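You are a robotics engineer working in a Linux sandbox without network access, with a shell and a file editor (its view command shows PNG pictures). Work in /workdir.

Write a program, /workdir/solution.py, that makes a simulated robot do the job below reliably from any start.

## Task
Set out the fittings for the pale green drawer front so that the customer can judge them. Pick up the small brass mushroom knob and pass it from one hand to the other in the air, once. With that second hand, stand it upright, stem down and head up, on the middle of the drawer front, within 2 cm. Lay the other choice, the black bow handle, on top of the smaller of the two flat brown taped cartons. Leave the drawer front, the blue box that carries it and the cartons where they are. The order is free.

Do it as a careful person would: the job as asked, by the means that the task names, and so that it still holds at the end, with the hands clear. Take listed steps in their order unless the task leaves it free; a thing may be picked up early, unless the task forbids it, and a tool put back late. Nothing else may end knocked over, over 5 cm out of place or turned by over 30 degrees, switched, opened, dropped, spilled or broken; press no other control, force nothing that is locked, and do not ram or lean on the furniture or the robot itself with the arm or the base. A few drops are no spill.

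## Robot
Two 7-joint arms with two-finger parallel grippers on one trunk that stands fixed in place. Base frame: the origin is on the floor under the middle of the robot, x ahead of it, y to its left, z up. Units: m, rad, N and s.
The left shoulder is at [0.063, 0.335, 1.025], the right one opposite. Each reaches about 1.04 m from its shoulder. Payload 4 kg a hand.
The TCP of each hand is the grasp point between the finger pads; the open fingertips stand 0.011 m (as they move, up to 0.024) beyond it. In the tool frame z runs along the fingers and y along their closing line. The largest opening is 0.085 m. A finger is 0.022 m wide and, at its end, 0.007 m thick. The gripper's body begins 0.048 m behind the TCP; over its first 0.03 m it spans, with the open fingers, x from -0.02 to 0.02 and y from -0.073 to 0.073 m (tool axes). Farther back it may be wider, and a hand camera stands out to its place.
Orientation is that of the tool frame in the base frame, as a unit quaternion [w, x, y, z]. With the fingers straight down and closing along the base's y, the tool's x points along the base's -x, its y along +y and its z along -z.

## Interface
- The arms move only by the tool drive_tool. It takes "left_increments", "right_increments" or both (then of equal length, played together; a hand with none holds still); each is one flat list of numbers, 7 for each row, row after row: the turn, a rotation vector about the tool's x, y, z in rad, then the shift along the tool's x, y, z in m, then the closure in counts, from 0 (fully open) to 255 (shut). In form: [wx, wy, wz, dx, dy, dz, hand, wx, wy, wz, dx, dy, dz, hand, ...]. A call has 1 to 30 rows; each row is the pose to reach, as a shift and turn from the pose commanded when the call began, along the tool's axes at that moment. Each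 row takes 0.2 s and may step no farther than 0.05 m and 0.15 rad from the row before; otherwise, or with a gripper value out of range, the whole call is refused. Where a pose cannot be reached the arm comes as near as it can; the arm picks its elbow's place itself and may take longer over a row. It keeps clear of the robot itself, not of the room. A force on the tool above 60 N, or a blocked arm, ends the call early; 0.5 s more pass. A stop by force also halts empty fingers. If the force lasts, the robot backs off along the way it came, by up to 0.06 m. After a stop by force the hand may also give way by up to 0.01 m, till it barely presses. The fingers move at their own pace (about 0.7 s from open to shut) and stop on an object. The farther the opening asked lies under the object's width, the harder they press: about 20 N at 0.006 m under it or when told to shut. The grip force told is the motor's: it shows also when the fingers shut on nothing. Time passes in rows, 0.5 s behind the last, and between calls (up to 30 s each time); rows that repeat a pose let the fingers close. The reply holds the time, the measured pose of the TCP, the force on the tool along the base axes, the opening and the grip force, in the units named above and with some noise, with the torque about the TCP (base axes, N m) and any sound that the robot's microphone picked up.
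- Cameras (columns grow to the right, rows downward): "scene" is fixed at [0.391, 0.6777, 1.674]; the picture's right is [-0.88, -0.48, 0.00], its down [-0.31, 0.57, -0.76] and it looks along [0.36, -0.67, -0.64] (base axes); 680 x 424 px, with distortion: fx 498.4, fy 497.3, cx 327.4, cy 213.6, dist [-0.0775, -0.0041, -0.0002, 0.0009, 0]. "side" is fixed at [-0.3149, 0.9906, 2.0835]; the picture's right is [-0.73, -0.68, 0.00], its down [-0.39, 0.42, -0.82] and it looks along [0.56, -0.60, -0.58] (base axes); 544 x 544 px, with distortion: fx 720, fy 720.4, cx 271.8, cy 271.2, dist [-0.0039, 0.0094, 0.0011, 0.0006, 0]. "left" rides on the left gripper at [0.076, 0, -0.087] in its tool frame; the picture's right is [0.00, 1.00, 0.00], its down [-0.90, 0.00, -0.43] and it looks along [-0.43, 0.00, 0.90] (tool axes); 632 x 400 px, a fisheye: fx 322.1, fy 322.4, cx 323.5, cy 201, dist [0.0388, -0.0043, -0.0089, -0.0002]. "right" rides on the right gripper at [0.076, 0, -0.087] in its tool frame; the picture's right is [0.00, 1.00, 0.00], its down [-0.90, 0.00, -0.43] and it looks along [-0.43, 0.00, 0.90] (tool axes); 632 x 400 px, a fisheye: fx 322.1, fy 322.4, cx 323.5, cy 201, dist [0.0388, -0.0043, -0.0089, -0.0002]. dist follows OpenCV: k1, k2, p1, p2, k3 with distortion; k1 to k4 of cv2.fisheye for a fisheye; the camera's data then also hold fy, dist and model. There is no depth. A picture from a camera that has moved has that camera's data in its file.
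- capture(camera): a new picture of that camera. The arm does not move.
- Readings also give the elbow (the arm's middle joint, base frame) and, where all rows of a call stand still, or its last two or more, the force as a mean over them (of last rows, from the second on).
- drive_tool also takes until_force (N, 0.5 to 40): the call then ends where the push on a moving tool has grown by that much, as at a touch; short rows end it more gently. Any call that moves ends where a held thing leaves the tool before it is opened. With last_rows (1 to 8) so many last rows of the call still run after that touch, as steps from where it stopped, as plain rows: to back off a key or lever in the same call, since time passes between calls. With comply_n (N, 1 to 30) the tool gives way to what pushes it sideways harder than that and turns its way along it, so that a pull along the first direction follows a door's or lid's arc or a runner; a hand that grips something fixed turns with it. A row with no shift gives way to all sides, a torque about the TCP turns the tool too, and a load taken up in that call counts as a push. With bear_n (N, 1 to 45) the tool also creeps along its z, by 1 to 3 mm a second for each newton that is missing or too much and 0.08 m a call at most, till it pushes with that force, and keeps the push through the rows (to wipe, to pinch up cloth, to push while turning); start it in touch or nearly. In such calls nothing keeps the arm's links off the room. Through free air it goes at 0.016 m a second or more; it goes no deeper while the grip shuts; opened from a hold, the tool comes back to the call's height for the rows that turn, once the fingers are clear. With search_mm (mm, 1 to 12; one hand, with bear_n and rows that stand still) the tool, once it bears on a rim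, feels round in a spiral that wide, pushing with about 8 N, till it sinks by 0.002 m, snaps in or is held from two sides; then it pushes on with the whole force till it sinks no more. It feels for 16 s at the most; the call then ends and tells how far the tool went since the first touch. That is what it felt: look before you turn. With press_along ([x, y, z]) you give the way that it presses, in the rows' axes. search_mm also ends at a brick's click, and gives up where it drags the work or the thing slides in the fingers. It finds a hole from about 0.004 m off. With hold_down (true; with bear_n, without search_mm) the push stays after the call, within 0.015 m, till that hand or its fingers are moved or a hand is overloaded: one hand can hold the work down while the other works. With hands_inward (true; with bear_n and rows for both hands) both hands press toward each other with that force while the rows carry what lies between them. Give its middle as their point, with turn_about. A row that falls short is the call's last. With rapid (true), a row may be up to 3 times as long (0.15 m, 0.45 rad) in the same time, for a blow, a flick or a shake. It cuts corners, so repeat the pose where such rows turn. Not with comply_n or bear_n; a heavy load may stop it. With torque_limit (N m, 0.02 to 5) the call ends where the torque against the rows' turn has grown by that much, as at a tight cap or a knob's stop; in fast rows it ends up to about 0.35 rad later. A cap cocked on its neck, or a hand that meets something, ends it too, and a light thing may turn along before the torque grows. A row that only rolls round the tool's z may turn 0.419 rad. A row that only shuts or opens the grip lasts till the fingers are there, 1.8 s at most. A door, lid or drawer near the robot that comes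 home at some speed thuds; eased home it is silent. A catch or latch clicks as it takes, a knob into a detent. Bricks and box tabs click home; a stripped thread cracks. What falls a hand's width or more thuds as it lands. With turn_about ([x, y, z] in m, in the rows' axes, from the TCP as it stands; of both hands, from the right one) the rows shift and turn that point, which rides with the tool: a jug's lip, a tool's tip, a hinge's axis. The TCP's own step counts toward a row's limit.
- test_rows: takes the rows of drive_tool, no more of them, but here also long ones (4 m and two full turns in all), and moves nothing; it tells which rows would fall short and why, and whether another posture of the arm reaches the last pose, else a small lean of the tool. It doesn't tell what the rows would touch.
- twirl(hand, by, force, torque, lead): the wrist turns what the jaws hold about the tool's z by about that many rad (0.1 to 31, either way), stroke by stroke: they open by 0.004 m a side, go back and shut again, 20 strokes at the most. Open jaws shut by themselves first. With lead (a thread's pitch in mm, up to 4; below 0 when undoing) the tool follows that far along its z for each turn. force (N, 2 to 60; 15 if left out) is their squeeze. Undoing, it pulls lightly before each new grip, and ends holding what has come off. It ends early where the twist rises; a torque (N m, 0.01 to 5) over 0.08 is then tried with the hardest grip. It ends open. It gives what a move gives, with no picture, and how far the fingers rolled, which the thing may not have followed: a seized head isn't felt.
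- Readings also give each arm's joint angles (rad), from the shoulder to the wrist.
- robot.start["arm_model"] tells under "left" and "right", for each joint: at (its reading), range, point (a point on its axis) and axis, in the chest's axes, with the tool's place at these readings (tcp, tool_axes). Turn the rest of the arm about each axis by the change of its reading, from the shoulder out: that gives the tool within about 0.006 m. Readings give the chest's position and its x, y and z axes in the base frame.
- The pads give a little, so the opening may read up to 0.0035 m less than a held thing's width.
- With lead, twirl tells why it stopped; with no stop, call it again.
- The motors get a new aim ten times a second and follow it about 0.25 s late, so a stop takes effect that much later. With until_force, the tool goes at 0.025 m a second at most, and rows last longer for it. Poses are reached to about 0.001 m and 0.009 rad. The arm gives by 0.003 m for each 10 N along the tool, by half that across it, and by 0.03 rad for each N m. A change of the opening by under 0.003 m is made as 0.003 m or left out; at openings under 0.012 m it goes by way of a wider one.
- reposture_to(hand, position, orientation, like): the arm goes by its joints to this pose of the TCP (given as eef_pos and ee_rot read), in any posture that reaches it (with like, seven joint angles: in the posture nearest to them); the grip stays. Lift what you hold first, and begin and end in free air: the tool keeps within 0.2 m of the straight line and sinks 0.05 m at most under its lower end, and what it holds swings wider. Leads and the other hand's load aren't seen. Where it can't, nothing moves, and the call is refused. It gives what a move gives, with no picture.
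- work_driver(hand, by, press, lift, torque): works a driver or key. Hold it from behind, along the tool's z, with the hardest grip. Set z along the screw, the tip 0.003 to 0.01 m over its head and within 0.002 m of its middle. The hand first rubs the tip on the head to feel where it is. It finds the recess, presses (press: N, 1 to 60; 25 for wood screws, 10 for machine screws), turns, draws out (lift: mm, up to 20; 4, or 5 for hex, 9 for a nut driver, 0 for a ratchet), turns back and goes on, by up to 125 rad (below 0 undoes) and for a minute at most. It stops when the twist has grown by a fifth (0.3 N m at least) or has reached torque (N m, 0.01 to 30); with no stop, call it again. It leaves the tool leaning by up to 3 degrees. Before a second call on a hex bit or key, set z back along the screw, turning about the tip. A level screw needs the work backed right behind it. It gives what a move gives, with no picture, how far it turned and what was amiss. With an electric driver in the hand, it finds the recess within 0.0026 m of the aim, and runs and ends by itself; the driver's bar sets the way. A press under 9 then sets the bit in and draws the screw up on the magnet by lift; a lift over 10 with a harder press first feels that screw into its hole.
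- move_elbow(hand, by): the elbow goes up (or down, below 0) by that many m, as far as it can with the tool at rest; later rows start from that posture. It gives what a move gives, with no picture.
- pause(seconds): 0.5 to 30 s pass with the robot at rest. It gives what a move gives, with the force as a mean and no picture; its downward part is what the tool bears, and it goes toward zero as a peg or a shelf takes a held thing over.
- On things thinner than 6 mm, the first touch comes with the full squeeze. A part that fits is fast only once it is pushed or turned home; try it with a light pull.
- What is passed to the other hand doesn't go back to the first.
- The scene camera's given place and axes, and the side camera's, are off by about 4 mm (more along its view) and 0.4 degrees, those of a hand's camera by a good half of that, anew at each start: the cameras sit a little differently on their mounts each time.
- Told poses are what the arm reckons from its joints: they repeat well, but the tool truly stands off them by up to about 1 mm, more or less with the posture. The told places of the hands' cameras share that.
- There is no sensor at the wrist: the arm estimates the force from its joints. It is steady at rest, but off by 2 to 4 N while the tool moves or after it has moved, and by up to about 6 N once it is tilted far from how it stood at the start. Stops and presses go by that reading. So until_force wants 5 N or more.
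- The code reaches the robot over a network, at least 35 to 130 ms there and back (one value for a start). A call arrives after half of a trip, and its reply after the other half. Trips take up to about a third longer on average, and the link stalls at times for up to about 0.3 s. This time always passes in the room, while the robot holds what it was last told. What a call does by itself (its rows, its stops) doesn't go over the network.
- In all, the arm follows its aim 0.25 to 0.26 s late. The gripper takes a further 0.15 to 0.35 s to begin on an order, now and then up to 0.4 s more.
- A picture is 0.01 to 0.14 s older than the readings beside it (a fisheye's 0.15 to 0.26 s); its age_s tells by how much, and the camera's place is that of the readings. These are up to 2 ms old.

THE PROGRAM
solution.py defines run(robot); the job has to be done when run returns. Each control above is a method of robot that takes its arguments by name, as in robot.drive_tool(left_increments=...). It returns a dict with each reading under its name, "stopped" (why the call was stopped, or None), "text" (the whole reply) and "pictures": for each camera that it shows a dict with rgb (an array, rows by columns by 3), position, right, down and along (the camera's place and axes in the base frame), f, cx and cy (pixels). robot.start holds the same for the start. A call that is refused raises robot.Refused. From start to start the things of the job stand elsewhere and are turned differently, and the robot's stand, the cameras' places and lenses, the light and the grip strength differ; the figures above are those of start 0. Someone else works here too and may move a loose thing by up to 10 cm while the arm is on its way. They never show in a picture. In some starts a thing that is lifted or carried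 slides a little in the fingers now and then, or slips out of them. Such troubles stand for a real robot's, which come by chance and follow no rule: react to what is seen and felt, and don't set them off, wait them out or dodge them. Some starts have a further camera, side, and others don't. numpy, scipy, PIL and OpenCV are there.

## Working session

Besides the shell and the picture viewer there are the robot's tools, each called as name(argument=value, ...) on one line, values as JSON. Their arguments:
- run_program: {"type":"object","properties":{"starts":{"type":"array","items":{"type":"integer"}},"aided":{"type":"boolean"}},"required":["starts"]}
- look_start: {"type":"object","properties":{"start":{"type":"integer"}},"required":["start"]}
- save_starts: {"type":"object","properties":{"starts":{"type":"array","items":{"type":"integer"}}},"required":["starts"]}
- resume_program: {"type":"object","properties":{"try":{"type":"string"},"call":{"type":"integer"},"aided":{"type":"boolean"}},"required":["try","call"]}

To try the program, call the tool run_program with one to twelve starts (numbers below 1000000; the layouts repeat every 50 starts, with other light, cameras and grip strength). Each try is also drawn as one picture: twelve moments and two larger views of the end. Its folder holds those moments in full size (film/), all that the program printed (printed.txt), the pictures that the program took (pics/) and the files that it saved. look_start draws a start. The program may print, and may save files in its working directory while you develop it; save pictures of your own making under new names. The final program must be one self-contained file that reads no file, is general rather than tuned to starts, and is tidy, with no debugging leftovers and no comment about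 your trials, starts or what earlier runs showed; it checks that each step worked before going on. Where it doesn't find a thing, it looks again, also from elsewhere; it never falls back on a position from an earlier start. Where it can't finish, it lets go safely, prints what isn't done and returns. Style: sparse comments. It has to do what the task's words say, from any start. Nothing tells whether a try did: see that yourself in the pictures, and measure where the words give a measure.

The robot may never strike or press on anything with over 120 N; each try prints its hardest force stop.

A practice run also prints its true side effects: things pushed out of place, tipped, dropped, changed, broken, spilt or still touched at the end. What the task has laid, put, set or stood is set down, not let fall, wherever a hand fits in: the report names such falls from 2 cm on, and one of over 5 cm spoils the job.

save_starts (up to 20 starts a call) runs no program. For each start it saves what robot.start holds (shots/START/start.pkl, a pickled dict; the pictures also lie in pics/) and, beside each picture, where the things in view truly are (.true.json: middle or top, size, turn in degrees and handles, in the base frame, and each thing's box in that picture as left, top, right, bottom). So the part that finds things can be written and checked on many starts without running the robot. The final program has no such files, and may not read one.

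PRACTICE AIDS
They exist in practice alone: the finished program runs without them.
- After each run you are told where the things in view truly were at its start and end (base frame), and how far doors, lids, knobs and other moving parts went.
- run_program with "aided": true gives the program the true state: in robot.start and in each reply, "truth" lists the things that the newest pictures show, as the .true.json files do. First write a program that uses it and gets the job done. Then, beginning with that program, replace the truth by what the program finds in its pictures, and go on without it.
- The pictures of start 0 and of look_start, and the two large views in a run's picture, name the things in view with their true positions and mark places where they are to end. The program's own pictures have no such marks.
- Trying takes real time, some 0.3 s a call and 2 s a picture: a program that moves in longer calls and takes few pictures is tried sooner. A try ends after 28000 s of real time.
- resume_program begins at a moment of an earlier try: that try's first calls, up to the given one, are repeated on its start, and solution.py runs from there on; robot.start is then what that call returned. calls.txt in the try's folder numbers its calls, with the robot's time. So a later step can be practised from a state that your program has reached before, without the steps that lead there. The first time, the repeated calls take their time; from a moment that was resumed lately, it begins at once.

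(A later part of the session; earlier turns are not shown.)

```bash
cd /workdir; cat src/e_job.py
```

```text
# The job

SPOTTERS = {"knob": spot_knob, "handle": spot_handle}
OUTLINES = {"knob": knob_points, "handle": handle_points}


class Job:
    def __init__(self, robot):
        self.robot = robot
        self.arms = left, right = [Arm(robot, hand) for hand in HANDS]
        left.other, right.other = right, left
        self.eyes = Eyes(robot.start, self.arms)
        self.room, self.last_seen, self.placed = None, {}, set()
        self.swings = cycle(degrees(0, 0, 30, -30, 0, 50, -50))
        self.carried, self.held, self.doubted = None, None, False
        self.giver, self.passed = None, False

    # Looking and moving

    def look(self, arm):
        return self.eyes.hand_view(self.robot.capture(camera=arm.hand)["pictures"][arm.hand], arm)

    def views_in_place(self):
        yield from map(self.look, self.arms)
        for camera in self.eyes.fixed:
            yield View(self.robot.capture(camera=camera)["pictures"][camera])

    def look_at(self, target, **wishes):
        """A close view of a point, by the hand that has the better place for it; None if neither has one."""
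        plans = [(plan[0] + 4 * np.linalg.norm(target - arm.chain.shoulder) + 2 * np.linalg.norm(target - arm.pose.p), plan[1], arm)
                 for arm in self.arms if not arm.holds() and (plan := plan_view(self.room, arm.chain, target, **wishes))]
        if not plans:
            return None
        _, pose, arm = min(plans, key=lambda plan: plan[0])
        if arm.width < 0.03:
            arm.jaws(KNOB_JAWS)
        self.go(arm, pose)
        return self.look(arm)

    def go(self, arm, pose, make_way=True):
        """Travels to a pose; an idle other arm makes way."""
        room = self.room
        if not make_way and arm.travel(room, pose):
            return
        if not arm.other.holds():
            arm.other.rest(room)
        if arm.travel(room, pose):
            return
        if arm.holds():
            self.let_go()
            arm.rest(room)
        elif arm.rest(room) and arm.travel(room, pose):
            return
        raise Setback(f"{arm.hand} hand: no free way")

    def by_distance(self, point):
        return sorted(self.arms, key=lambda arm: np.linalg.norm(point - arm.chain.shoulder))

    def survey(self):
        """Finds the drawer front and the cartons."""
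        for yaw in degrees(0, -22, 22):
            for arm in sorted(self.arms, key=lambda arm: -yaw * arm.chain.shoulder[1]):
                arm.unwind(arm.rest_pose(yaw))
            if front := find_front(self.views_in_place()):
                break
        else:
            raise Setback("the drawer front was not found")
        self.room = Room(front)
        if view := self.look_at(front.at(-0.03, 0.02), distance=0.34):
            self.room = room = Room(measured(view, front, "green"))
            room.small = measured(view, room.small, "brown", [room.front, room.box], 0.4)
            room.large = measured(view, room.large, "brown", [room.front, room.box, room.small], 0.4)
            if knob := spot_knob(view, room):
                self.note("knob", knob)
        return True

    def measure_front(self, view):
        if np.linalg.norm(view.eye - self.room.front.top) < 0.42:
            self.room.set_front(measured(view, self.room.front, "green"))

    def search_views(self, name):
        """Views of the place where a thing was last, and then of everywhere it may have gone."""
        room, last = self.room, self.last_seen.get(name)
        if last is not None:
            yield self.look_at(last, swing=next(self.swings))
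        yield from self.views_in_place()
        places = [top.at(u * top.size[0], v * top.size[1]) + 0.01 * UP for top, us, vs in (
            (room.front, [0], [0]), (room.small, [0, 0.35], [-0.28, 0.28]), (room.large, [-0.4], [-0.25, 0.25]),
            (room.counter, [-0.25, 0.2], [-0.2, 0.3]), (room.oven, [-0.28], [-0.25, 0.25])) for u in us for v in vs]
        first = last if last is not None else (room.small if name == "knob" else room.counter).top
        for place in sorted(places, key=lambda place: np.linalg.norm(place - first)):
            yield self.look_at(place, swing=next(self.swings))

    def search(self, name):
        """Finds a thing; one that is seen from afar or only in part gets a closer look."""
        room, spot = self.room, SPOTTERS[name]
        room.loose.pop(name, None)
        for view in filter(None, self.search_views(name)):
            thing = spot(view, room)
            if thing and (np.linalg.norm(thing[0] - view.eye) > 0.35 or view.sees(OUTLINES[name](thing), room.blocks()).mean() < 0.7):
                room.loose[name] = footprint(thing)
                view = self.look_at(thing[0] - 0.005 * UP) or view
                del room.loose[name]
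                thing = spot(view, room) or spot(view, room, thing)
            if thing:
                self.measure_front(view)
                self.note(name, thing)
                return thing
        raise Setback(f"the {name} was not found")

    def note(self, name, thing):
        self.last_seen[name] = thing[0]
        self.room.loose[name] = footprint(thing)

    def note_release(self):
        """Keeps in mind where the load lands that leaves the hand here."""
        if self.carried:
            (name, arm), self.carried = self.carried, None
            point = arm.pose.p + 0.012 * arm.pose.R[:, 2]
            self.last_seen[name] = np.r_[point[:2], max(self.room.height_under(point), OVEN_TOP) + 0.012]

    # Picking up and setting down

    def pick(self, arm, name, thing, pose, jaws, widths):
        """Brings the fingers round a thing, looking on the way, and grips it; gives the thing as last seen."""
        self.note(name, thing)
        arm.jaws(jaws)
        near = arm.chain.within_reach(backed(pose, 0.07))
        self.go(arm, near)
        if arm.is_wound_up() and arm.rest(self.room):
            self.go(arm, near)
        self.placed.discard(name)
        for back in (0.03, 0.0, None):
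            seen = SPOTTERS[name](self.look(arm), self.room, thing)
            if seen is None and (back == 0.03 or not self.doubted):
                self.doubted = back != 0.03
                raise Setback(f"the {name} is not where it was")
            seen = seen or thing
            shift, twist = displacement(thing, seen)
            self.note(name, seen)
            if np.linalg.norm(shift) > (0.015 if back == 0.03 else 0.007) or abs(twist) > 0.2:
                raise Setback(f"the {name} has moved")
            spin = turn(UP, twist)
            pose, thing = Pose(seen[0] + spin @ (pose.p - thing[0]), spin @ pose.R), seen
            if back:
                arm.line(backed(pose, back), 0.01)
            elif (back == 0 or np.linalg.norm(shift) > 0.001) and not arm.reach(pose, 12):
                raise Setback(f"the fingers met something on the way to the {name}")
        self.doubted = False
        if not arm.grip(*widths):
            arm.jaws(jaws)
            raise Setback(f"the grip on the {name} failed")
        del self.room.loose[name]
        self.carried = name, arm
        return thing

    def carry(self, arm, pose, make_way=True):
        """Lifts a load that is still down, and takes it to a pose."""
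        if make_way:
            arm.other.rest(self.room)
        if self.room.distance(arm.goal.p + arm.load @ arm.goal.R.T) < 0.008:
            arm.line(shifted(arm.goal, 0.018 * UP), 0.005)
        self.go(arm, arm.chain.within_reach(pose), make_way=False)
        if not arm.holds():
            raise Setback("the load has slipped out")

    def lower(self, arm, pose, slack, jaws):
        """Lowers the load till the top bears it, lets go and draws back."""
        for force in (6, 9):
            if arm.touch(shifted(pose, -slack * UP), force, 0.0025) < slack + 0.004 or not arm.holds():
                break
        self.note_release()
        arm.jaws(jaws)
        arm.withdraw(0.07)

    def back_off(self):
        """After a setback, empty hands leave what they are close to."""
        if not any(arm.holds() for arm in self.arms):
            self.note_release()
        for arm in self.arms:
            if self.room and not arm.holds() and self.room.gap(arm.goal, arm.span()) < 0.03:
                if self.room.gap(arm.chain.within_reach(backed(arm.goal, 0.05)), arm.span()) > 0.008:
                    arm.withdraw(0.05)

    def let_go(self):
        """Sets down whatever is still held, as far down as the hand is free to go."""
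        for arm in self.arms:
            if arm.holds():
                pose, least = arm.goal, min(0.003, self.room.gap(arm.goal, arm.span(), arm.load) - 0.001)
                while pose.p[2] > OVEN_TOP and self.room.gap(shifted(pose, -0.002 * UP), arm.span(), arm.load) > least:
                    pose = shifted(pose, -0.002 * UP)
                self.lower(arm, pose, 0, KNOB_JAWS)

    def persist(self, step, tries):
        """Repeats a step till it finds its work done."""
        for _ in range(tries):
            try:
                if step():
                    return True
            except (Setback, self.robot.Refused) as setback:
                print("Setback:", setback)
                self.back_off()
        self.let_go()
        return False

    # The handle

    def handle_step(self):
        arm = next((arm for arm in self.arms if arm.holds()), None)
        if arm is None:
            handle = self.search("handle")
            points = handle_points(handle)
            laid = abs(points[:, 2].min() - SMALL_TOP) < 0.006 and self.room.small.inset(points).min() > 0
            if laid and "handle" in self.placed:
                return True
            del self.room.loose["handle"]
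            for arm in self.by_distance(handle.bar):
                if plan := plan_handle_pick(self.room, arm.chain, handle):
                    break
            else:
                self.note("handle", handle)
                if laid:
                    return True
                raise Setback("the handle is out of reach")
            handle = self.pick(arm, "handle", handle, plan[1], HANDLE_JAWS, (0.005, 0.016))
            self.held = handle_in_tool(handle, arm.pose)
            arm.load = handle_points(self.held)
        self.lay_handle(arm)
        return False

    def lay_handle(self, arm):
        """Lays the handle on the small carton or, if this grip can't, where it is easier to take."""
        room = self.room
        plan = (plan_laying(room, arm.chain, self.held, room.small, free_spots(room, room.small, 0.03, 0.015))
                or plan_laying(room, arm.chain, self.held, room.counter, handy_spots(room, arm.chain), 10))
        if plan is None:
            raise Setback("no place for the handle is within reach")
        self.carry(arm, shifted(plan[1], 0.018 * UP))
        self.lower(arm, plan[1], 0.002, 0.03)
        self.placed.add("handle")

    # The knob

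    def knob_stands(self, knob):
        offset = self.room.front.local(knob.head)
        return knob.axis[2] > 0.95 and abs(offset[2] - KNOB_HEIGHT) < 0.008 and np.linalg.norm(offset[:2]) < 0.0175

    def knob_step(self):
        arm = self.giver and (self.giver.other if self.passed else self.giver)
        if arm is None or not arm.holds():
            knob = self.search("knob")
            if self.passed and "knob" in self.placed and self.knob_stands(knob):
                return True
            arm = self.pick_knob(knob)
        by_rim = self.check_hold(arm)
        if by_rim and not self.passed and can_pass(self.held):
            self.pass_knob()
        elif by_rim and self.passed and (pose := plan_on_front(self.room, arm.chain, self.held)):
            self.set_down(arm, pose)
        elif pose := plan_put_down(self.room, arm.chain, self.held, arm.pose.p, TAKER_STOPS if self.passed else GIVER_STOPS):
            self.set_down(arm, pose)
        else:
            self.let_go()
            raise Setback("no place for the knob is within reach")
        return False

    def pick_knob(self, knob):
        room, passed_hold = self.room, Knob(PASS_HOLD, held_axis(PASS_DIP))
        del room.loose["knob"]
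        if self.passed:
            arms = [self.giver.other]
        else:
            arms = [self.giver, self.giver.other] if self.giver else self.by_distance(knob.head)
            arms = [arm for arm in arms if plan_on_front(room, arm.other.chain, passed_hold)] or arms
        for arm in arms:
            if plan := plan_knob_pick(room, arm.chain, knob, taker_wish if self.passed else giver_wish):
                break
        else:
            self.note("knob", knob)
            raise Setback("the knob is out of reach")
        if not self.passed:
            self.giver = arm
        _, pose, jaws = plan
        knob = self.pick(arm, "knob", knob, pose, jaws, (max(0.02, rim_width(knob_in_tool(knob, pose)) - 0.004), 0.036))
        self.held = knob_in_tool(knob, arm.pose)
        return arm

    def has_rim(self, arm):
        return rim_width(self.held) - 0.0025 < arm.width < KNOB_WIDTH + 0.0025 and abs(self.held.axis[1]) < 0.5

    def check_hold(self, arm):
        """Measures how the knob sits in the fingers; tells whether they have it across the rim."""
        if not arm.holds():
            raise Setback("the knob has slipped out")
        if by_rim := self.has_rim(arm):
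            self.held = spot_held_knob(self.look(arm), self.room, self.held) or self.held
        arm.load = knob_points(self.held)
        return by_rim

    def set_down(self, arm, pose):
        """Sets the knob down, unless it has shifted in the fingers so far that it needs a new plan."""
        planned, was_by_rim = self.held, self.has_rim(arm)
        self.carry(arm, shifted(pose, 0.018 * UP), make_way=False)
        by_rim = self.check_hold(arm)
        slide = pose.R @ (self.held.head - planned.head)
        if by_rim != was_by_rim or np.linalg.norm(slide[:2]) > 0.004 or planned.axis @ self.held.axis < 0.98:
            return
        self.lower(arm, shifted(pose, -slide), 0.003 if by_rim else 0.012, KNOB_JAWS)
        self.placed.add("knob")

    def pass_knob(self):
        giver, taker, room = self.giver, self.giver.other, self.room
        plan = plan_pass(room, giver.chain, taker.chain, UP * np.sign(self.held.axis[2]))
        if plan is None:
            raise Setback("the hands can't meet")
        pose, side = plan
        taker.jaws(PASS_JAWS)
        ready = backed(taker_pose(pose, self.held, side), 0.09)
        if is_ready := taker.travel(room, ready):
            self.measure_front(self.look(taker))
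        self.carry(giver, pose, make_way=not is_ready)
        self.go(taker, ready)
        taker.line(backed(taker_pose(giver.pose, self.held, side), 0.04), 0.012)
        try:
            if not (self.check_hold(giver) and can_pass(self.held)):
                raise Setback("the knob has shifted in the fingers")
            meeting = taker_pose(giver.pose, self.held, side)
            taker.line(backed(meeting, 0.03), 0.006)
            if not (taker.reach(meeting, 8) and giver.holds() and taker.grip(0.028, 0.034)):
                raise Setback("the second hand did not get hold of the knob")
        except Setback:
            taker.jaws(PASS_JAWS)
            taker.withdraw(0.07)
            raise
        self.held = knob_in_tool(knob_in_room(self.held, giver.pose), taker.pose)
        giver.jaws(0.04)
        self.passed, self.carried = taker.holds(), ("knob", taker)
        giver.withdraw(0.07)
        if not taker.holds():
            raise Setback("the knob has slipped out")

    def clear_hands(self):
        return all([arm.rest(self.room) for arm in self.arms])


def run(robot):
    job = Job(robot)
    if not job.persist(job.survey, 2):
        print("Not done: the drawer front was not found, so nothing was moved.")
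        return
    steps = {"the handle does not lie on the small carton": (job.handle_step, 12),
             "the knob was not passed and stood on the drawer front": (job.knob_step, 25)}
    undone = [lack for lack, step in steps.items() if not job.persist(*step)]
    # What was done is looked at once more, and mended if it no longer holds.
    undone += [lack for lack, step in steps.items() if lack not in undone and not job.persist(*step)]
    if not job.persist(job.clear_hands, 3):
        undone.append("the hands are not clear")
    print("Not done: " + "; ".join(undone) + "." if undone else "Done.")
```

```bash
cd /workdir/work; cat t13.py; cat t16.py; cat vis.py | head -70; cat devlog.py; ls ../runs/017_start23 ../runs/017_start23/pics | head -60
```

```text
from vis import *
exec(open('/workdir/src/d_arms.py').read())
import types
def arms_at(d,n):
    s=pickle.load(open(d+'/start.pkl','rb')); e=[e for e in runlog(d) if e['n']==n][0]
    rb=types.SimpleNamespace(start=s); arms={h:Arm(rb,h) for h in HANDS}
    for h,a in arms.items(): a.read(e); a.goal=a.pose; a.other=arms['left' if h=='right' else 'right']
    return arms,e
if __name__=='__main__':
    d='/workdir/runs/013_start5'; arms,e=arms_at(d,104); room=true_room(d); a=arms['right']
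    print(a.joints, a.chain.posture(a.pose))
    goal=plan_view(room,a.chain,np.array([.905,-.125,.981]))[1]
    j=a.joints
    for p in way([a.pose,goal],.035):
        p=a.chain.within_reach(p); j,err=a.chain.track(j,p,6); print(j,'%.4f'%err,'%.3f %.3f'%(room.distance(a.chain.links(j),.1),room.gap(p,.044)))
from t13 import *
def mk(n):
    s,th=load(n); rb=types.SimpleNamespace(start=s); arms={h:Arm(rb,h) for h in HANDS}
    for h,a in arms.items(): a.other=arms['left' if h=='right' else 'right']
    D=th['drawer front']; room=Room(Slab((*D['centre'][:2],FRONT_TOP),np.radians(D['yaw']),FRONT_SIZE,.018))
    return arms,room,th
def sim(a,j,poses):
    for p in way(poses,.03):
        j,err=a.chain.track(j,a.chain.within_reach(p),8)
    return j,err
if __name__=='__main__':
  for n in (5,12,14,24,29):
    arms,room,th=mk(n); g,t=(arms['left'],arms['right']) if n!=29 else (arms['right'],arms['left'])
    pose,side=plan_pass(room,g.chain,t.chain,-UP); held=Knob(AXIAL_HOLD,-UP); meet=taker_pose(pose,held,side)
    place=plan_on_front(room,t.chain,Knob(PASS_HOLD,held_axis(PASS_DIP)))
    print(n,room.front.top,'ideal',t.chain.posture(meet),t.chain.posture(place))
    for out,up,dip in ((.42,.28,32),(.5,.16,65),(.46,.12,80),(.56,.2,50)):
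        az=room.yaw+np.sign(t.chain.shoulder[1])*.15
        rest=Pose(t.chain.shoulder+out*level(az)+up*UP,aim(az,np.radians(dip))); j0=t.chain.posture(rest)
        j1,e1=sim(t,j0,[rest,backed(meet,.09),meet]); j2,e2=sim(t,j1,[meet,place])
        print('  %.2f'%j0[1],np.round(j1,1),np.round(j2,1),'%.3f %.3f'%(e1,e2),'gap %.2f %.2f'%(room.gap(rest,.085),room.distance(t.chain.links(j0),.2)))
import sys,time; sys.path.insert(0,'/workdir/work')
from data import *
from geo import load
exec(open('/workdir/src/a_geometry.py').read()+open('/workdir/src/b_vision.py').read()+open('/workdir/src/c_plans.py').read())
np.set_printoptions(linewidth=200,suppress=True,precision=3)
class A:
    def __init__(s,r,h):
        w,x,y,z=r[h+'_ee_rot']; s.hand=h; s.pose=Pose(np.array(r[h+'_eef_pos']),Rotation.from_quat([x,y,z,w]).as_matrix()); s.width=r[h+'_gripper_width']
@lru_cache(None)
def eyes_of(d):
    pics={p.split('000_')[1][:-4]:loadpic(p) for p in glob.glob(d+'/pics/000_*.png')}
    n=int(d.split('start')[1]); s,th=load(n%50)
    if os.path.exists(d+'/start.pkl'): s=pickle.load(open(d+'/start.pkl','rb'))
    else: assert n<50
    return Eyes(dict(s,pictures=pics or s['pictures']),[A(s,h) for h in HANDS]),th
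def view_of(e):
    pic=loadpic(e['png']); ey,th=eyes_of(e['run'])
    return ey.hand_view(pic,A(e,e['camera'])) if e['camera'] in HANDS else View(pic)
def thing(e,name):
    t=[t for t in e['truth'] or [] if t['name']==name]; return t[0] if t else None
def true_room(d):
    D=eyes_of(d)[1]['drawer front']; return Room(Slab((*D['centre'][:2],FRONT_TOP),np.radians(D['yaw']),FRONT_SIZE,.018))
def entries(*pats):
    return [e for p in pats for d in sorted(glob.glob('/workdir/runs/%s*'%p)) if os.path.exists(d+'/log.pkl') for e in runlog(d)]
def crop(e,v,at,size,contours=(),px=210,text=''):
    im=cv2.imread(e['png']); c=v.project(at); h=v.pixels(size,at); sc=px/(2*h)
    M=np.array([[sc,0,px/2-sc*c[0]],[0,sc,px/2-sc*c[1]]]); im=cv2.warpAffine(im,M,(px,px),flags=cv2.INTER_CUBIC)
    im=np.clip(im*(1.0 if im.mean()>90 else 90/max(im.mean(),30)),0,255).astype(np.uint8)
    for ct in contours:
        for p,s in zip(v.project(ct.points),ct.sides): cv2.circle(im,tuple(np.rint((M@[*p,1])*16).astype(int).tolist()),12,(255,255,0) if s else (255,0,255),-1,cv2.LINE_AA,4)
    cv2.putText(im,'%s:%d %s'%(e['run'].split('runs/')[1].replace('_start','/'),e['n'],text),(2,12),0,.38,(0,255,255),1); return im
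def true_handle(t):
    a=level(np.radians(t['yaw'])); n=np.cross(UP,a); return Handle(np.array(t['centre'])-.0115*n,a,n)


# DEV: logging
import pickle as _pickle, time as _time, traceback as _tb, sys as _sys
_KEEP = ("_eef_pos", "_ee_rot", "_gripper_width", "joint angles")
_JOB = []
class _Spy:
    def __init__(s, robot):
        s.r = robot; s.start = robot.start; s.Refused = robot.Refused; s.state = dict(robot.start); s.log = []; s.n = 0; s.t = _time.process_time()
        _pickle.dump({k: v for k, v in robot.start.items() if k != "pictures"}, open("start.pkl", "wb"))
        _SPY.append(s); s.truth = {t["name"]: t for t in robot.start.get("truth") or []}
    def __getattr__(s, name):
        def call(**kw):
            cpu = _time.process_time() - s.t
            try: r = getattr(s.r, name)(**kw)
            finally: s.t = _time.process_time()
            s.n += 1; s.state.update({k: v for k, v in r.items() if k != "pictures"})
            who = "<".join(f.name for f in _tb.extract_stack()[::-1][1:8] if f.name not in ("drive", "follow", "persist", "run", "_run", "<genexpr>", "<listcomp>", "views", "<module>", "take", "travel", "wrapped_", "knob_step", "handle_step", "_run_code", "_run_module_code", "run_path"))
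            if name == "capture":
                s.truth = {t["name"]: t for t in r.get("truth") or []}
                keep = {k: v for k, v in s.state.items() if k.endswith(_KEEP)}
                s.log.append(dict(keep, n=s.n, camera=kw["camera"], who=who, truth=r.get("truth"), held=_JOB and _JOB[0].held and [np.array(x) for x in _JOB[0].held]))
                _pickle.dump(s.log, open("log.pkl", "wb"))
                _log(s.n, "capture", kw["camera"], who, "cpu %.1f" % cpu if cpu > 1.5 else "")
            elif name != "pause":
                h = kw.get("hand") or ("left" if "left_increments" in kw else "right")
                rows = len(kw.get(h + "_increments", [])) // 7
                odd = [k for k in r if "reach" in k or "sound" in k or "heard" in k]
                _log(s.n, "t%.0f" % r["clock"], h[0].upper(), who, rows, np.round(r[h + "_eef_pos"], 3).tolist(), "q", np.round(r[h + "_joint angles"], 1).tolist(), "w%.1f" % (1e3 * r[h + "_gripper_width"]), "F", r[h + "_ft_force"], "STOP " + r["stopped"][:80] if r["stopped"] else "", [(k, r[k]) for k in odd] or "", "cpu %.1f" % cpu if cpu > 1.5 else "")
            return r
        return call
_SPY = []
_LOGF = open("dev.txt", "w", buffering=1)
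def _log(*a): _print(*a, file=_LOGF)
_print = print
def print(*a): _log("!!", *a)
_LAST = []
_best_fit = best_fit
def best_fit(*a):
    r = _best_fit(*a); _LAST[:] = [r[1:]]; return r
def _wrap(name):
    f = globals()[name]
    def wrapped_(view, *a, **k):
        r = f(view, *a, **k); view.last = _LAST[-1:]; T = _SPY[0].truth; msg = ""
        t = T.get("bow handle" if "handle" in name else "brass knob")
        if name == "measured":
            t = T.get({.3: "drawer front", .262: "runner kit carton"}.get(round(a[0].size[0], 3)))
            _log("   measured", a[0].size, "kept" if r is a[0] else "moved %s yaw %.1f" % (np.round(1e3 * (r.top - a[0].top)[:2], 1), np.degrees(r.yaw)), "err %s" % np.round(1e3 * (r.top - t["centre"])[:2], 1) if t else ""); return r
        if r is not None:
            w = knob_in_room(r, view.pose) if "held" in name else r
            c = w.bar + .0115 * w.posts if "handle" in name else w.head - .009 * w.axis
            msg = "at %s " % np.round(c, 3) + ("yaw %.0f" % np.degrees(heading(w.along)) if "handle" in name else "tilt %.0f az %.0f" % (np.degrees(np.arccos(np.clip(w.axis[2], -1, 1))), np.degrees(heading(w.axis))))
            if "held" in name: msg += " hold %s a%.0f ay%.2f" % (np.round(1e3 * r.head, 1), np.degrees(hold_angle(r.axis)), r.axis[1])
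            if t: msg += " | err %s" % np.round(1e3 * (c - t["centre"]), 1)
        _log("  ", name, "guess" if len(a) > 1 else "", msg or "None", "| true %s tilt %s yaw %s" % (t["centre"], t["tilt"], t["yaw"]) if t else "", np.round(getattr(view, "last", []), 2))
        return r
    globals()[name] = wrapped_
for _n in ("spot_knob", "spot_handle", "spot_held_knob", "measured"): _wrap(_n)
SPOTTERS.update(knob=spot_knob, handle=spot_handle)
_drive = Arm.drive
def drive(self, poses, **o):
    r = _drive(self, poses, **o); d, a = apart(self.goal, self.pose)
    if d > .0015 or a > .012: _log("   off %.1f mm %.3f rad" % (1e3 * d, a))
    return r
Arm.drive = drive
_init = Job.__init__
def _i(self, robot): _init(self, robot); _JOB.append(self)
Job.__init__ = _i
_search = Router.search
def search(self, *a):
    t = _time.process_time(); r = _search(self, *a)
    if r is None: _log("   NO ROUTE", self.arm.hand, self.margin, "spacing %.3f" % self.goal_spacing, "t%.1f" % (_time.process_time() - t))
    return r
Router.search = search
_run = run
def run(robot):
    try: _run(_Spy(robot))
    finally: _LOGF.flush(); _print([l.strip()[3:60] for l in open("dev.txt") if l.startswith("!!")][-12:])
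../runs/017_start23:
calls.txt
dev.txt
film
film.png
log.pkl
pics
printed.txt
solution.py
start.pkl

../runs/017_start23/pics:
000_left.json
000_left.png
000_right.json
000_right.png
000_scene.json
000_scene.png
000_side.json
000_side.png
005_left.json
005_left.png
006_right.json
006_right.png
007_scene.json
007_scene.png
008_side.json
008_side.png
011_left.json
011_left.png
012_left.json
012_left.png
014_right.json
014_right.png
019_right.json
019_right.png
031_left.json
031_left.png
035_left.json
035_left.png
037_left.json
037_left.png
041_left.json
041_left.png
044_left.json
044_left.png
048_left.json
048_left.png
055_left.json
055_left.png
058_left.json
058_left.png
060_left.json
060_left.png
063_left.json
063_left.png
067_left.json
067_left.png
072_left.json
072_left.png
```

```bash
cd /workdir; sed -n 15,24p runs/017_start23/calls.txt | cut -c1-400; cat src/b_vision.py
```

```text
15 30.8 s capture
16 33.6 s drive_tool
17 41.8 s drive_tool
18 43.8 s drive_tool
19 48.2 s drive_tool
20 49.4 s pause
21 81.1 s drive_tool
22 83.1 s drive_tool
23 83.1 s capture
24 86.2 s drive_tool


# Seeing

Contour = namedtuple("Contour", "points steps sides")
SLOPE_FLOOR = {"green": 0.02, "yellow": 0.04, "brown": 0.02, "black": 0.08}
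OUTLINE_DEPTH = 0.002
SCATTER = np.vstack([np.zeros(6), np.random.default_rng(0).uniform(-1, 1, (255, 6))])


class View:
    """A picture with its camera; that of a hand also knows where the hand is."""

    def __init__(self, picture, arm=None, mount=None):
        self.eye = np.array(picture["position"], float)
        self.axes = np.stack([picture[name] for name in ("right", "down", "along")], 1)
        self.focal, self.centre = np.array([picture["f"], picture["fy"]]), np.array([picture["cx"], picture["cy"]])
        self.dist, self.fisheye = picture["dist"], picture["model"] == "fisheye"
        self.log = cv2.GaussianBlur(np.log(picture["rgb"].astype(np.float32) + 6), (0, 0), 0.7)
        self.open = np.ones(self.log.shape[:2], np.float32)
        if arm is not None:
            self.pose = pose = arm.pose
            self.eye, self.axes = pose.p + pose.R @ mount.p, pose.R @ mount.R
            for part in finger_parts(arm.width):
                corners = np.rint(self.project(pose.p + part @ pose.R.T)).astype(np.int32)
                cv2.fillConvexPoly(self.open, cv2.convexHull(corners), 0)
        self.open = cv2.erode(self.open, np.ones((5, 5)), borderValue=0)
        red, green, blue = cv2.split(self.log)
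        self.tones = {"green": green - np.maximum(red, blue), "yellow": green - blue, "brown": red - green,
                      "black": -red - np.maximum(red - blue, 0)}

    def project(self, points):
        x, y, z = np.moveaxis((points - self.eye) @ self.axes, -1, 0)
        k = self.dist
        if self.fisheye:
            r = np.hypot(x, y) + 1e-9
            t = np.minimum(np.arctan2(r, z), 1.4)
            scale = t * np.polyval([k[3], k[2], k[1], k[0], 1], t * t) / r
            return np.stack([x * scale, y * scale], -1) * self.focal + self.centre
        z = np.maximum(z, np.hypot(x, y) / 1.3 + 1e-9)
        x, y = x / z, y / z
        r2 = x * x + y * y
        scale = np.polyval([k[4], k[1], k[0], 1], r2) + 2 * (k[2] * y + k[3] * x)
        return np.stack([x * scale + k[3] * r2, y * scale + k[2] * r2], -1) * self.focal + self.centre

    def sample(self, image, points):
        """An image's values at rows of points in the room; zero outside it."""
        return cv2.remap(image, self.project(points).astype(np.float32), None, cv2.INTER_LINEAR)

    def pixels(self, length, at):
        return length * self.focal[0] / np.linalg.norm(at - self.eye)

    def sees(self, points, solids=()):
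        seen = self.sample(self.open, np.atleast_2d(points)[None] if points.ndim < 3 else points) > 0.5
        for solid in solids:
            seen &= ~solid.hides(self.eye, points)
        return seen.reshape(points.shape[:-1])

    def edges(self, tone):
        """For each pixel its edge's direction as a doubled angle and the slope of a tone, at any blur."""
        gx, gy = (cv2.Sobel(self.log, -1, *order) / 8 for order in ((1, 0), (0, 1)))
        turned = np.dstack([(gx * gx - gy * gy).mean(2), (2 * gx * gy).mean(2)])
        strength = np.linalg.norm(turned, axis=2, keepdims=True) ** 0.5
        slope = np.dstack([cv2.Sobel(self.tones[tone], -1, *order) / 8 for order in ((1, 0), (0, 1))])
        slope /= np.linalg.norm(slope, axis=2, keepdims=True) + SLOPE_FLOOR[tone]
        sharp = np.dstack([turned / (strength * (strength + 0.04) + 1e-9), slope]) * self.open[..., None]
        return lru_cache(None)(lambda blur: cv2.GaussianBlur(sharp, (0, 0), blur) if blur else sharp)

    def support(self, edges, contour, moved=None):
        """How well each point of a contour, or of moved copies of it, lies on an edge; and its length in pixels."""
        along = self.project(contour.points + contour.steps / 2) - self.project(contour.points - contour.steps / 2)
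        lengths = np.linalg.norm(along, axis=-1) + 1e-9
        x, y = along[:, 1] / lengths, -along[:, 0] / lengths
        wanted = np.stack([x * x - y * y, 2 * x * y, x * contour.sides, y * contour.sides], -1)
        return (self.sample(edges, contour.points[None] if moved is None else moved) * wanted).sum(-1), lengths


def outline_sides(points, steps, outward, eye):
    return np.sign((np.cross(steps, outward) * (points - eye)).sum(-1))


def joined(contours):
    return Contour(*map(np.concatenate, zip(*contours)))


def box_contour(frame, half, eye, spacing):
    """The edges of a box that face an eye."""
    eye_in_box, edges = frame.R.T @ (eye - frame.p), []
    for a, b, c in ((0, 1, 2), (1, 2, 0), (2, 0, 1)):
        n = max(1, round(2 * half[a] / spacing))
        for signs in product((-1, 1), repeat=2):
            outward = np.zeros(3)
            outward[[b, c]] = signs
            facing = (eye_in_box * outward > half).sum()
            if facing:
                steps = np.tile(frame.R[:, a] * 2 * half[a] / n, (n, 1))
                points = frame.p + frame.R @ (outward * half) + steps * (np.arange(n) - (n - 1) / 2)[:, None]
                edges.append((points, steps, outline_sides(points, steps, frame.R @ outward, eye) * (facing == 1)))
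    return joined(edges)


def knob_contour(frame, eye, n=36):
    """The knob's circles and flanks that an eye sees."""
    eye = frame.R.T @ (eye - frame.p)
    rings = ring_points(KNOB_OUTLINE, n).reshape(-1, n, 3)
    flanks, around = np.diff(rings, axis=0), np.cross(UP, ring_points([(2 * np.pi / n, 0)], n))
    normals = unit(np.cross(flanks, around))
    facing = ((eye - rings[:-1]) * normals).sum(-1) > 0
    parts = []
    for k in range(1, len(rings) - 1):
        before, after = facing[k - 1], facing[k]
        seen = before | after if normals[k - 1, 0] @ flanks[k, 0] < 0 else before & after
        parts.append((rings[k][seen], around[seen] * KNOB_OUTLINE[k, 0], (normals[k - 1] + normals[k])[seen], (before != after)[seen]))
        turns = after & ~(np.roll(after, 1) & np.roll(after, -1))
        for share in (0.17, 0.5, 0.83):
            parts.append(((rings[k] + share * flanks[k])[turns], flanks[k][turns] / 3, normals[k][turns], turns[turns]))
    points, steps, outward, is_outline = joined_rows(parts)
    seen = np.ones(len(points), bool)
    for radius, height in KNOB_OUTLINE[[2, 5]]:
        share = (height - points[:, 2]) / (eye[2] - points[:, 2] + 1e-9)
        within = np.linalg.norm((points + share[:, None] * (eye - points))[:, :2], axis=1) < radius - 0.0002
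        seen &= ~(within & (share > 1e-6))
        is_outline &= ~within
    sides = outline_sides(points, steps, outward, eye) * is_outline
    return Contour(frame.p + points[seen] @ frame.R.T, steps[seen] @ frame.R.T, sides[seen])


def joined_rows(parts):
    return map(np.concatenate, zip(*parts))


def settle(view, edges, shape, frame, moves, rounds=7, shrink=0.6):
    """Moves a shape by ever smaller steps till its contour lies on the edges in the picture.

    Each row of moves is a shift and a turn in which, and by about which, the frame may be off.
    """
    for scale in shrink ** np.arange(rounds):
        contour = shape(frame, view.eye)
        steps = scale * SCATTER[:, :len(moves)] @ moves
        turns = Rotation.from_rotvec(steps[:, 3:]).as_matrix()
        moved = frame.p + steps[:, None, :3] + (contour.points - frame.p) @ turns.transpose(0, 2, 1)
        blur = view.pixels(0.2 * scale * np.linalg.norm(moves[:, :3], axis=1).max(), frame.p)
        support, lengths = view.support(edges(np.sqrt(2) ** round(2 * np.log2(blur)) if blur > 0.5 else 0), contour, moved)
        best = steps[np.argsort(support @ lengths)[-3:]].mean(0)
        frame = Pose(frame.p + best[:3], Rotation.from_rotvec(best[3:]).as_matrix() @ frame.R)
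    return frame


def level_moves(shift, spin=0.0):
    return np.array([(shift, 0, 0, 0, 0, 0), (0, shift, 0, 0, 0, 0), (0, 0, 0, 0, 0, spin)])[:3 if spin else 2]


def merit(view, edges, contour, solids=()):
    """The mean support of the part of a contour that is in sight, and that part's share and length in pixels."""
    support, lengths = view.support(edges(0), contour)
    seen = lengths * view.sees(contour.points, solids)
    return support[0] @ seen / (seen.sum() + 1e-9), seen.sum() / lengths.sum(), seen.sum()


def bar_kernel(size, angle, pitch, offset=0.0):
    """A filter that averages over a turned rectangle, which may be offset sideways."""
    n = int(np.hypot(size[0] / 2, size[1] / 2 + abs(offset)) / pitch) + 1
    u, v = np.mgrid[-n:n + 1, -n:n + 1] * pitch
    inside = (np.clip((size[0] / 2 - abs(u * np.cos(angle) + v * np.sin(angle))) / pitch + 0.5, 0, 1)
              * np.clip((size[1] / 2 - abs(v * np.cos(angle) - u * np.sin(angle) - offset)) / pitch + 0.5, 0, 1))
    return np.float32(inside / inside.sum())


def peaks(image, least, apart):
    """The cells that top all others near them, the highest first."""
    cells = np.argwhere((image > least) & (image == cv2.dilate(image, np.ones((2 * apart + 1,) * 2))))
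    return sorted(map(tuple, cells), key=lambda cell: -image[cell])


def slab_contour(slab):
    half = np.r_[slab.size, slab.height] / 2
    return lambda frame, eye: box_contour(Pose(frame.p - half[2] * UP, frame.R), half, eye, 0.008)


def fit_slab(view, slab, tone, solids=(), span=0.015):
    """A level box fitted near where it is thought to be, and the evidence for it."""
    edges, shape = view.edges(tone), slab_contour(slab)
    frame = settle(view, edges, shape, Pose(slab.top, slab.R), level_moves(span, 2 * span / slab.size.max()))
    support, share, length = merit(view, edges, shape(frame, view.eye), solids)
    return Slab(frame.p, heading(frame.R[:, 0]), slab.size, slab.height), support, share, length


def spot_front(view, pitch=0.005):
    """The greenest rectangle of the drawer front's size, at its height."""
    points = Slab((0.6, 0, FRONT_TOP), 0, (1.4, 2.2), 0).grid(pitch)
    green = np.clip(view.tones["green"] - np.median(view.tones["green"]), -0.1, 0.1)
    green, (length, width) = view.sample(green * view.open, points), FRONT_SIZE
    angles, fits = np.radians(np.arange(-90, 90, 6)), []
    for angle in angles:
        inside, around = (cv2.filter2D(green, -1, bar_kernel((length + rim, width + rim), angle, pitch)) for rim in (0, 0.05))
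        fits.append(inside - around + 0.2 * inside)
    k, *cell = np.unravel_index(np.argmax(fits), np.shape(fits))
    return Slab(points[tuple(cell)], angles[k], FRONT_SIZE, 0.018)


def find_front(views):
    """The drawer front as the view with the most evidence shows it, or None."""
    fits = [fit_slab(view, spot_front(view), "green") for view in views]
    fits = [(support * length, slab) for slab, support, share, length in fits if support > 0.6 and share > 0.4]
    if not fits:
        return None
    slab = max(fits, key=lambda fit: fit[0])[1]
    away = heading(slab.top)
    return Slab(slab.top, away + wrapped(slab.yaw - away, np.pi), slab.size, slab.height)


def measured(view, slab, tone, solids=(), least=0.6):
    """A box where a view shows it; unchanged if the view shows too little of it."""
    fitted, support, share, _ = fit_slab(view, slab, tone, solids)
    return fitted if support > least and share > 0.5 else slab


def handle_contour(frame, eye):
    half = np.array([BAR_LENGTH, BAR_WIDTH, BAR_HEIGHT]) / 2 - 0.0007
    post = np.array([0.005, POST_LENGTH / 2, half[2]])
    boxes = [(np.zeros(3), half)] + [(np.array([end * (half[0] - post[0]), half[1] + post[1], 0]), post) for end in (-1, 1)]
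    points, steps, sides = joined(box_contour(Pose(frame.p + frame.R @ at, frame.R), size, eye, 0.004) for at, size in boxes)
    local = abs((points - frame.p) @ frame.R - half[1] * Y)
    at_post = local[:, 0] > half[0] - 2 * post[0] - 1e-4
    outline = (sides != 0) & ~(at_post & (local[:, 1] < 1e-4))
    return Contour(points[outline], (steps * np.where(at_post, 2.5, 1)[:, None])[outline], sides[outline])


def handle_seeds(view, room, pitch=0.003):
    """Places and directions of thin dark bars on the tops, the clearest first."""
    angles, found = np.radians(np.arange(0, 180, 5)), []
    for top in room.tops():
        points = top.grid(pitch, 0.03) + UP * BAR_HEIGHT / 2
        seen = np.float32(view.sees(points, room.blocks()))
        if seen.sum() < 400:
            continue
        dark = view.sample(view.tones["black"], points)
        dark = np.minimum(cv2.morphologyEx(dark, cv2.MORPH_TOPHAT, np.ones((9, 9))), 0.7) * seen
        fits = np.array([cv2.filter2D(dark, -1, bar_kernel((BAR_LENGTH, 0.008), angle, pitch))
                         - np.maximum(*(cv2.filter2D(dark, -1, bar_kernel((0.1, 0.006), angle, pitch, side)) for side in (-0.016, 0.016)))
                         for angle in angles])
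        found += [(fits[:, i, j].max(), points[i, j], top.yaw + angles[fits[:, i, j].argmax()]) for i, j in peaks(fits.max(0), 0.15, 10)]
    return [Pose(point, turn(UP, angle + half_turn)) for _, point, angle in sorted(found, key=lambda f: -f[0])[:4] for half_turn in (0, np.pi)]


def knob_seeds(view, room, pitch=0.0025):
    """Yellow spots on the tops that are no wider than the knob, the clearest first."""
    disc, found = cv2.getStructuringElement(cv2.MORPH_ELLIPSE, (17, 17)), []
    for top in room.tops():
        points = top.grid(pitch, 0.01) + 0.015 * UP
        spots = cv2.morphologyEx(view.sample(view.tones["yellow"], points), cv2.MORPH_TOPHAT, disc)
        spots = cv2.GaussianBlur(np.float32(spots * view.sees(points, room.blocks())), (0, 0), 0.007 / pitch)
        found += [(spots[cell], points[cell] - 0.015 * UP) for cell in peaks(spots, 0.07, 8)]
    return [point for _, point in sorted(found, key=lambda f: -f[0])[:4]]


def best_fit(view, shape, tone, seeds, solids=()):
    """Settles a shape from each (frame, moves) seed; the fit with the most evidence as (frame, support, share)."""
    edges = view.edges(tone)

    def rated(frame, moves):
        support, share, length = merit(view, edges, shape(frame, view.eye), solids)
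        return (support - 0.35) * length, frame, moves, support, share

    rough = sorted((rated(settle(view, edges, shape, frame, moves, 3), moves) for frame, moves in seeds), key=lambda fit: -fit[0])
    fine = [rated(settle(view, edges, shape, frame, 0.4 * moves, 6), moves) for _, frame, moves, _, _ in rough[:4]]
    _, frame, _, support, share = max(fine, key=lambda fit: fit[0], default=(0, None, 0, 0, 0))
    return frame, support, share


def resting_knobs(ground):
    """Seeds for the ways in which the knob can rest on a point."""
    lying = [level(a) * np.cos(LYING_SLOPE) + UP * np.sin(LYING_SLOPE) for a in np.radians(np.arange(0, 360, 45))]
    return [(Pose(ground + UP * rest_height(axis) + 0.005 * axis * (1, 1, 0), turn_between(UP, axis)),
             level_moves(0.009, 0.5 * (abs(axis[2]) < 0.7))) for axis in (UP, -UP, *lying)]


def yellowness(view, knob):
    points = knob.head + 0.7 * (knob_points(knob) - knob.head)
    return np.percentile(view.sample(view.tones["yellow"] * view.open, points[None]), 80)


def spot_knob(view, room, guess=None):
    """The knob at rest, near a guess if there is one; None if it isn't seen."""
    if guess is None:
        seeds = [seed for ground in knob_seeds(view, room) for seed in resting_knobs(ground)]
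    else:
        seeds = [(knob_frame(guess), level_moves(0.008, 0.3 * is_lying(guess)))]
        if view.sees(knob_points(guess), room.blocks()).mean() > 0.8:
            seeds += resting_knobs(guess.head - UP * rest_height(guess.axis))
    frame, support, share = best_fit(view, knob_contour, "yellow", seeds, room.blocks())
    if share < (0.4 if guess is None else 0.25):
        return None
    knob = Knob(frame.p, frame.R[:, 2])
    return knob if support > (0.55 if yellowness(view, knob) > 0.45 else 0.72) else None


def spot_held_knob(view, room, guess):
    """The knob between the pads, in the tool frame; it may have slid and rolled there."""
    sight = unit(guess.head - CAMERA_AT)
    across = np.cross(Y, sight)
    moves = np.zeros((6, 6))
    moves[:3, :3] = np.array([0.003 * across, 0.004 * sight, 0.001 * Y]) @ view.pose.R.T
    moves[3:, 3:] = np.diag([0.08, 0.25, 0.08]) @ view.pose.R.T

    def fit(rolls, moves):
        knobs = [Knob(guess.head + slide * across, turn(Y, roll) @ guess.axis)
                 for slide in (-0.009, -0.0045, 0, 0.0045, 0.009) for roll in rolls]
        seeds = [(knob_frame(knob_in_room(knob, view.pose)), moves) for knob in knobs]
        return best_fit(view, knob_contour, "yellow", seeds, room.blocks())

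    slid, rolled = fit([0], moves[:3]), fit([-0.5, 0, 0.5], moves)
    frame, support, share = rolled if rolled[1] > slid[1] + 0.08 else slid
    if support < 0.6 or share < 0.3:
        return None
    head, axis = knob_in_tool(Knob(frame.p, frame.R[:, 2]), view.pose)
    # Depth shows only in the size of the outline, so a small change of it is not believed.
    depth = (head - guess.head) @ sight
    return Knob(head - sight * (depth if abs(depth - OUTLINE_DEPTH) < 0.002 else OUTLINE_DEPTH), axis)


def spot_handle(view, room, guess=None):
    """The handle lying flat, near a guess if there is one; None if it isn't seen."""
    frames = handle_seeds(view, room) if guess is None else [handle_frame(guess)]
    frame, support, share = best_fit(view, handle_contour, "black", [(f, level_moves(0.012, 0.08)) for f in frames], room.blocks())
    if guess is None:
        clear = support > 0.9 and share > 0.65 or support > 1.15 and share > 0.45
    else:
        clear = support > 0.7 and share > 0.3
    return Handle(frame.p, frame.R[:, 0], frame.R[:, 1]) if clear else None


class Eyes:
    """Knows the cameras, and how far those of the hands sit off their told places."""

    # Edges of a pad, in mm from the middle of its tip, and whether the picture gets darker or lighter across them.
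    PAD_EDGES = (((11, 7, -33.6), (11, 7, -11.1), -1), ((11, 1.75, -33.6), (11, 1.75, -4.1), 1),
                 ((11, 2.75, -35.6), (11, 6, -35.6), -1), ((11, 2.75, -1.1), (11, 5, -1.1), 0),
                 ((-8, 0, 1.4), (8, 0, 1.4), 0), ((-10.05, 0, -32.6), (-10.05, 0, -4.1), 0))

    def __init__(self, start, arms):
        self.fixed = [camera for camera in start["pictures"] if camera not in HANDS]
        self.mounts = {arm.hand: self.mount(View(start["pictures"][arm.hand]), arm.pose, arm.width) for arm in arms}

    def mount(self, view, pose, width):
        """The camera's place in the tool frame that puts the pads where it sees them."""
        tip = np.array([0, width / 2, fingertip(width)])
        lines = np.array([(tip + np.linspace(a, b, 8) / 1000) * (1, side, 1) for side in (1, -1) for a, b, _ in self.PAD_EDGES])
        signs = np.repeat([side * sign for side in (1, -1) for _, _, sign in self.PAD_EDGES], 8)
        lines = pose.p + lines @ pose.R.T
        across = unit(np.gradient(view.project(lines), axis=1)).reshape(-1, 2)[:, ::-1] * (-1, 1)
        slope = np.dstack(np.gradient(view.log.mean(2))[::-1])
        error = np.zeros(3)
        for span, n in ((0.008, 23), (0.001, 7), (0.0003, 5)):
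            shifts = error + np.array(list(product(np.linspace(-span, span, n), repeat=3)))
            g = (view.sample(slope, lines.reshape(-1, 3) - (shifts @ pose.R.T)[:, None]) * across).sum(-1)
            error = shifts[((np.sqrt(abs(g) + 0.01) - 0.1) * np.where(signs, signs * np.sign(g), 1)).sum(1).argmax()]
        return Pose(pose.R.T @ (view.eye - pose.p) + error, pose.R.T @ view.axes)

    def hand_view(self, picture, arm):
        return View(picture, arm, self.mounts[arm.hand])
```

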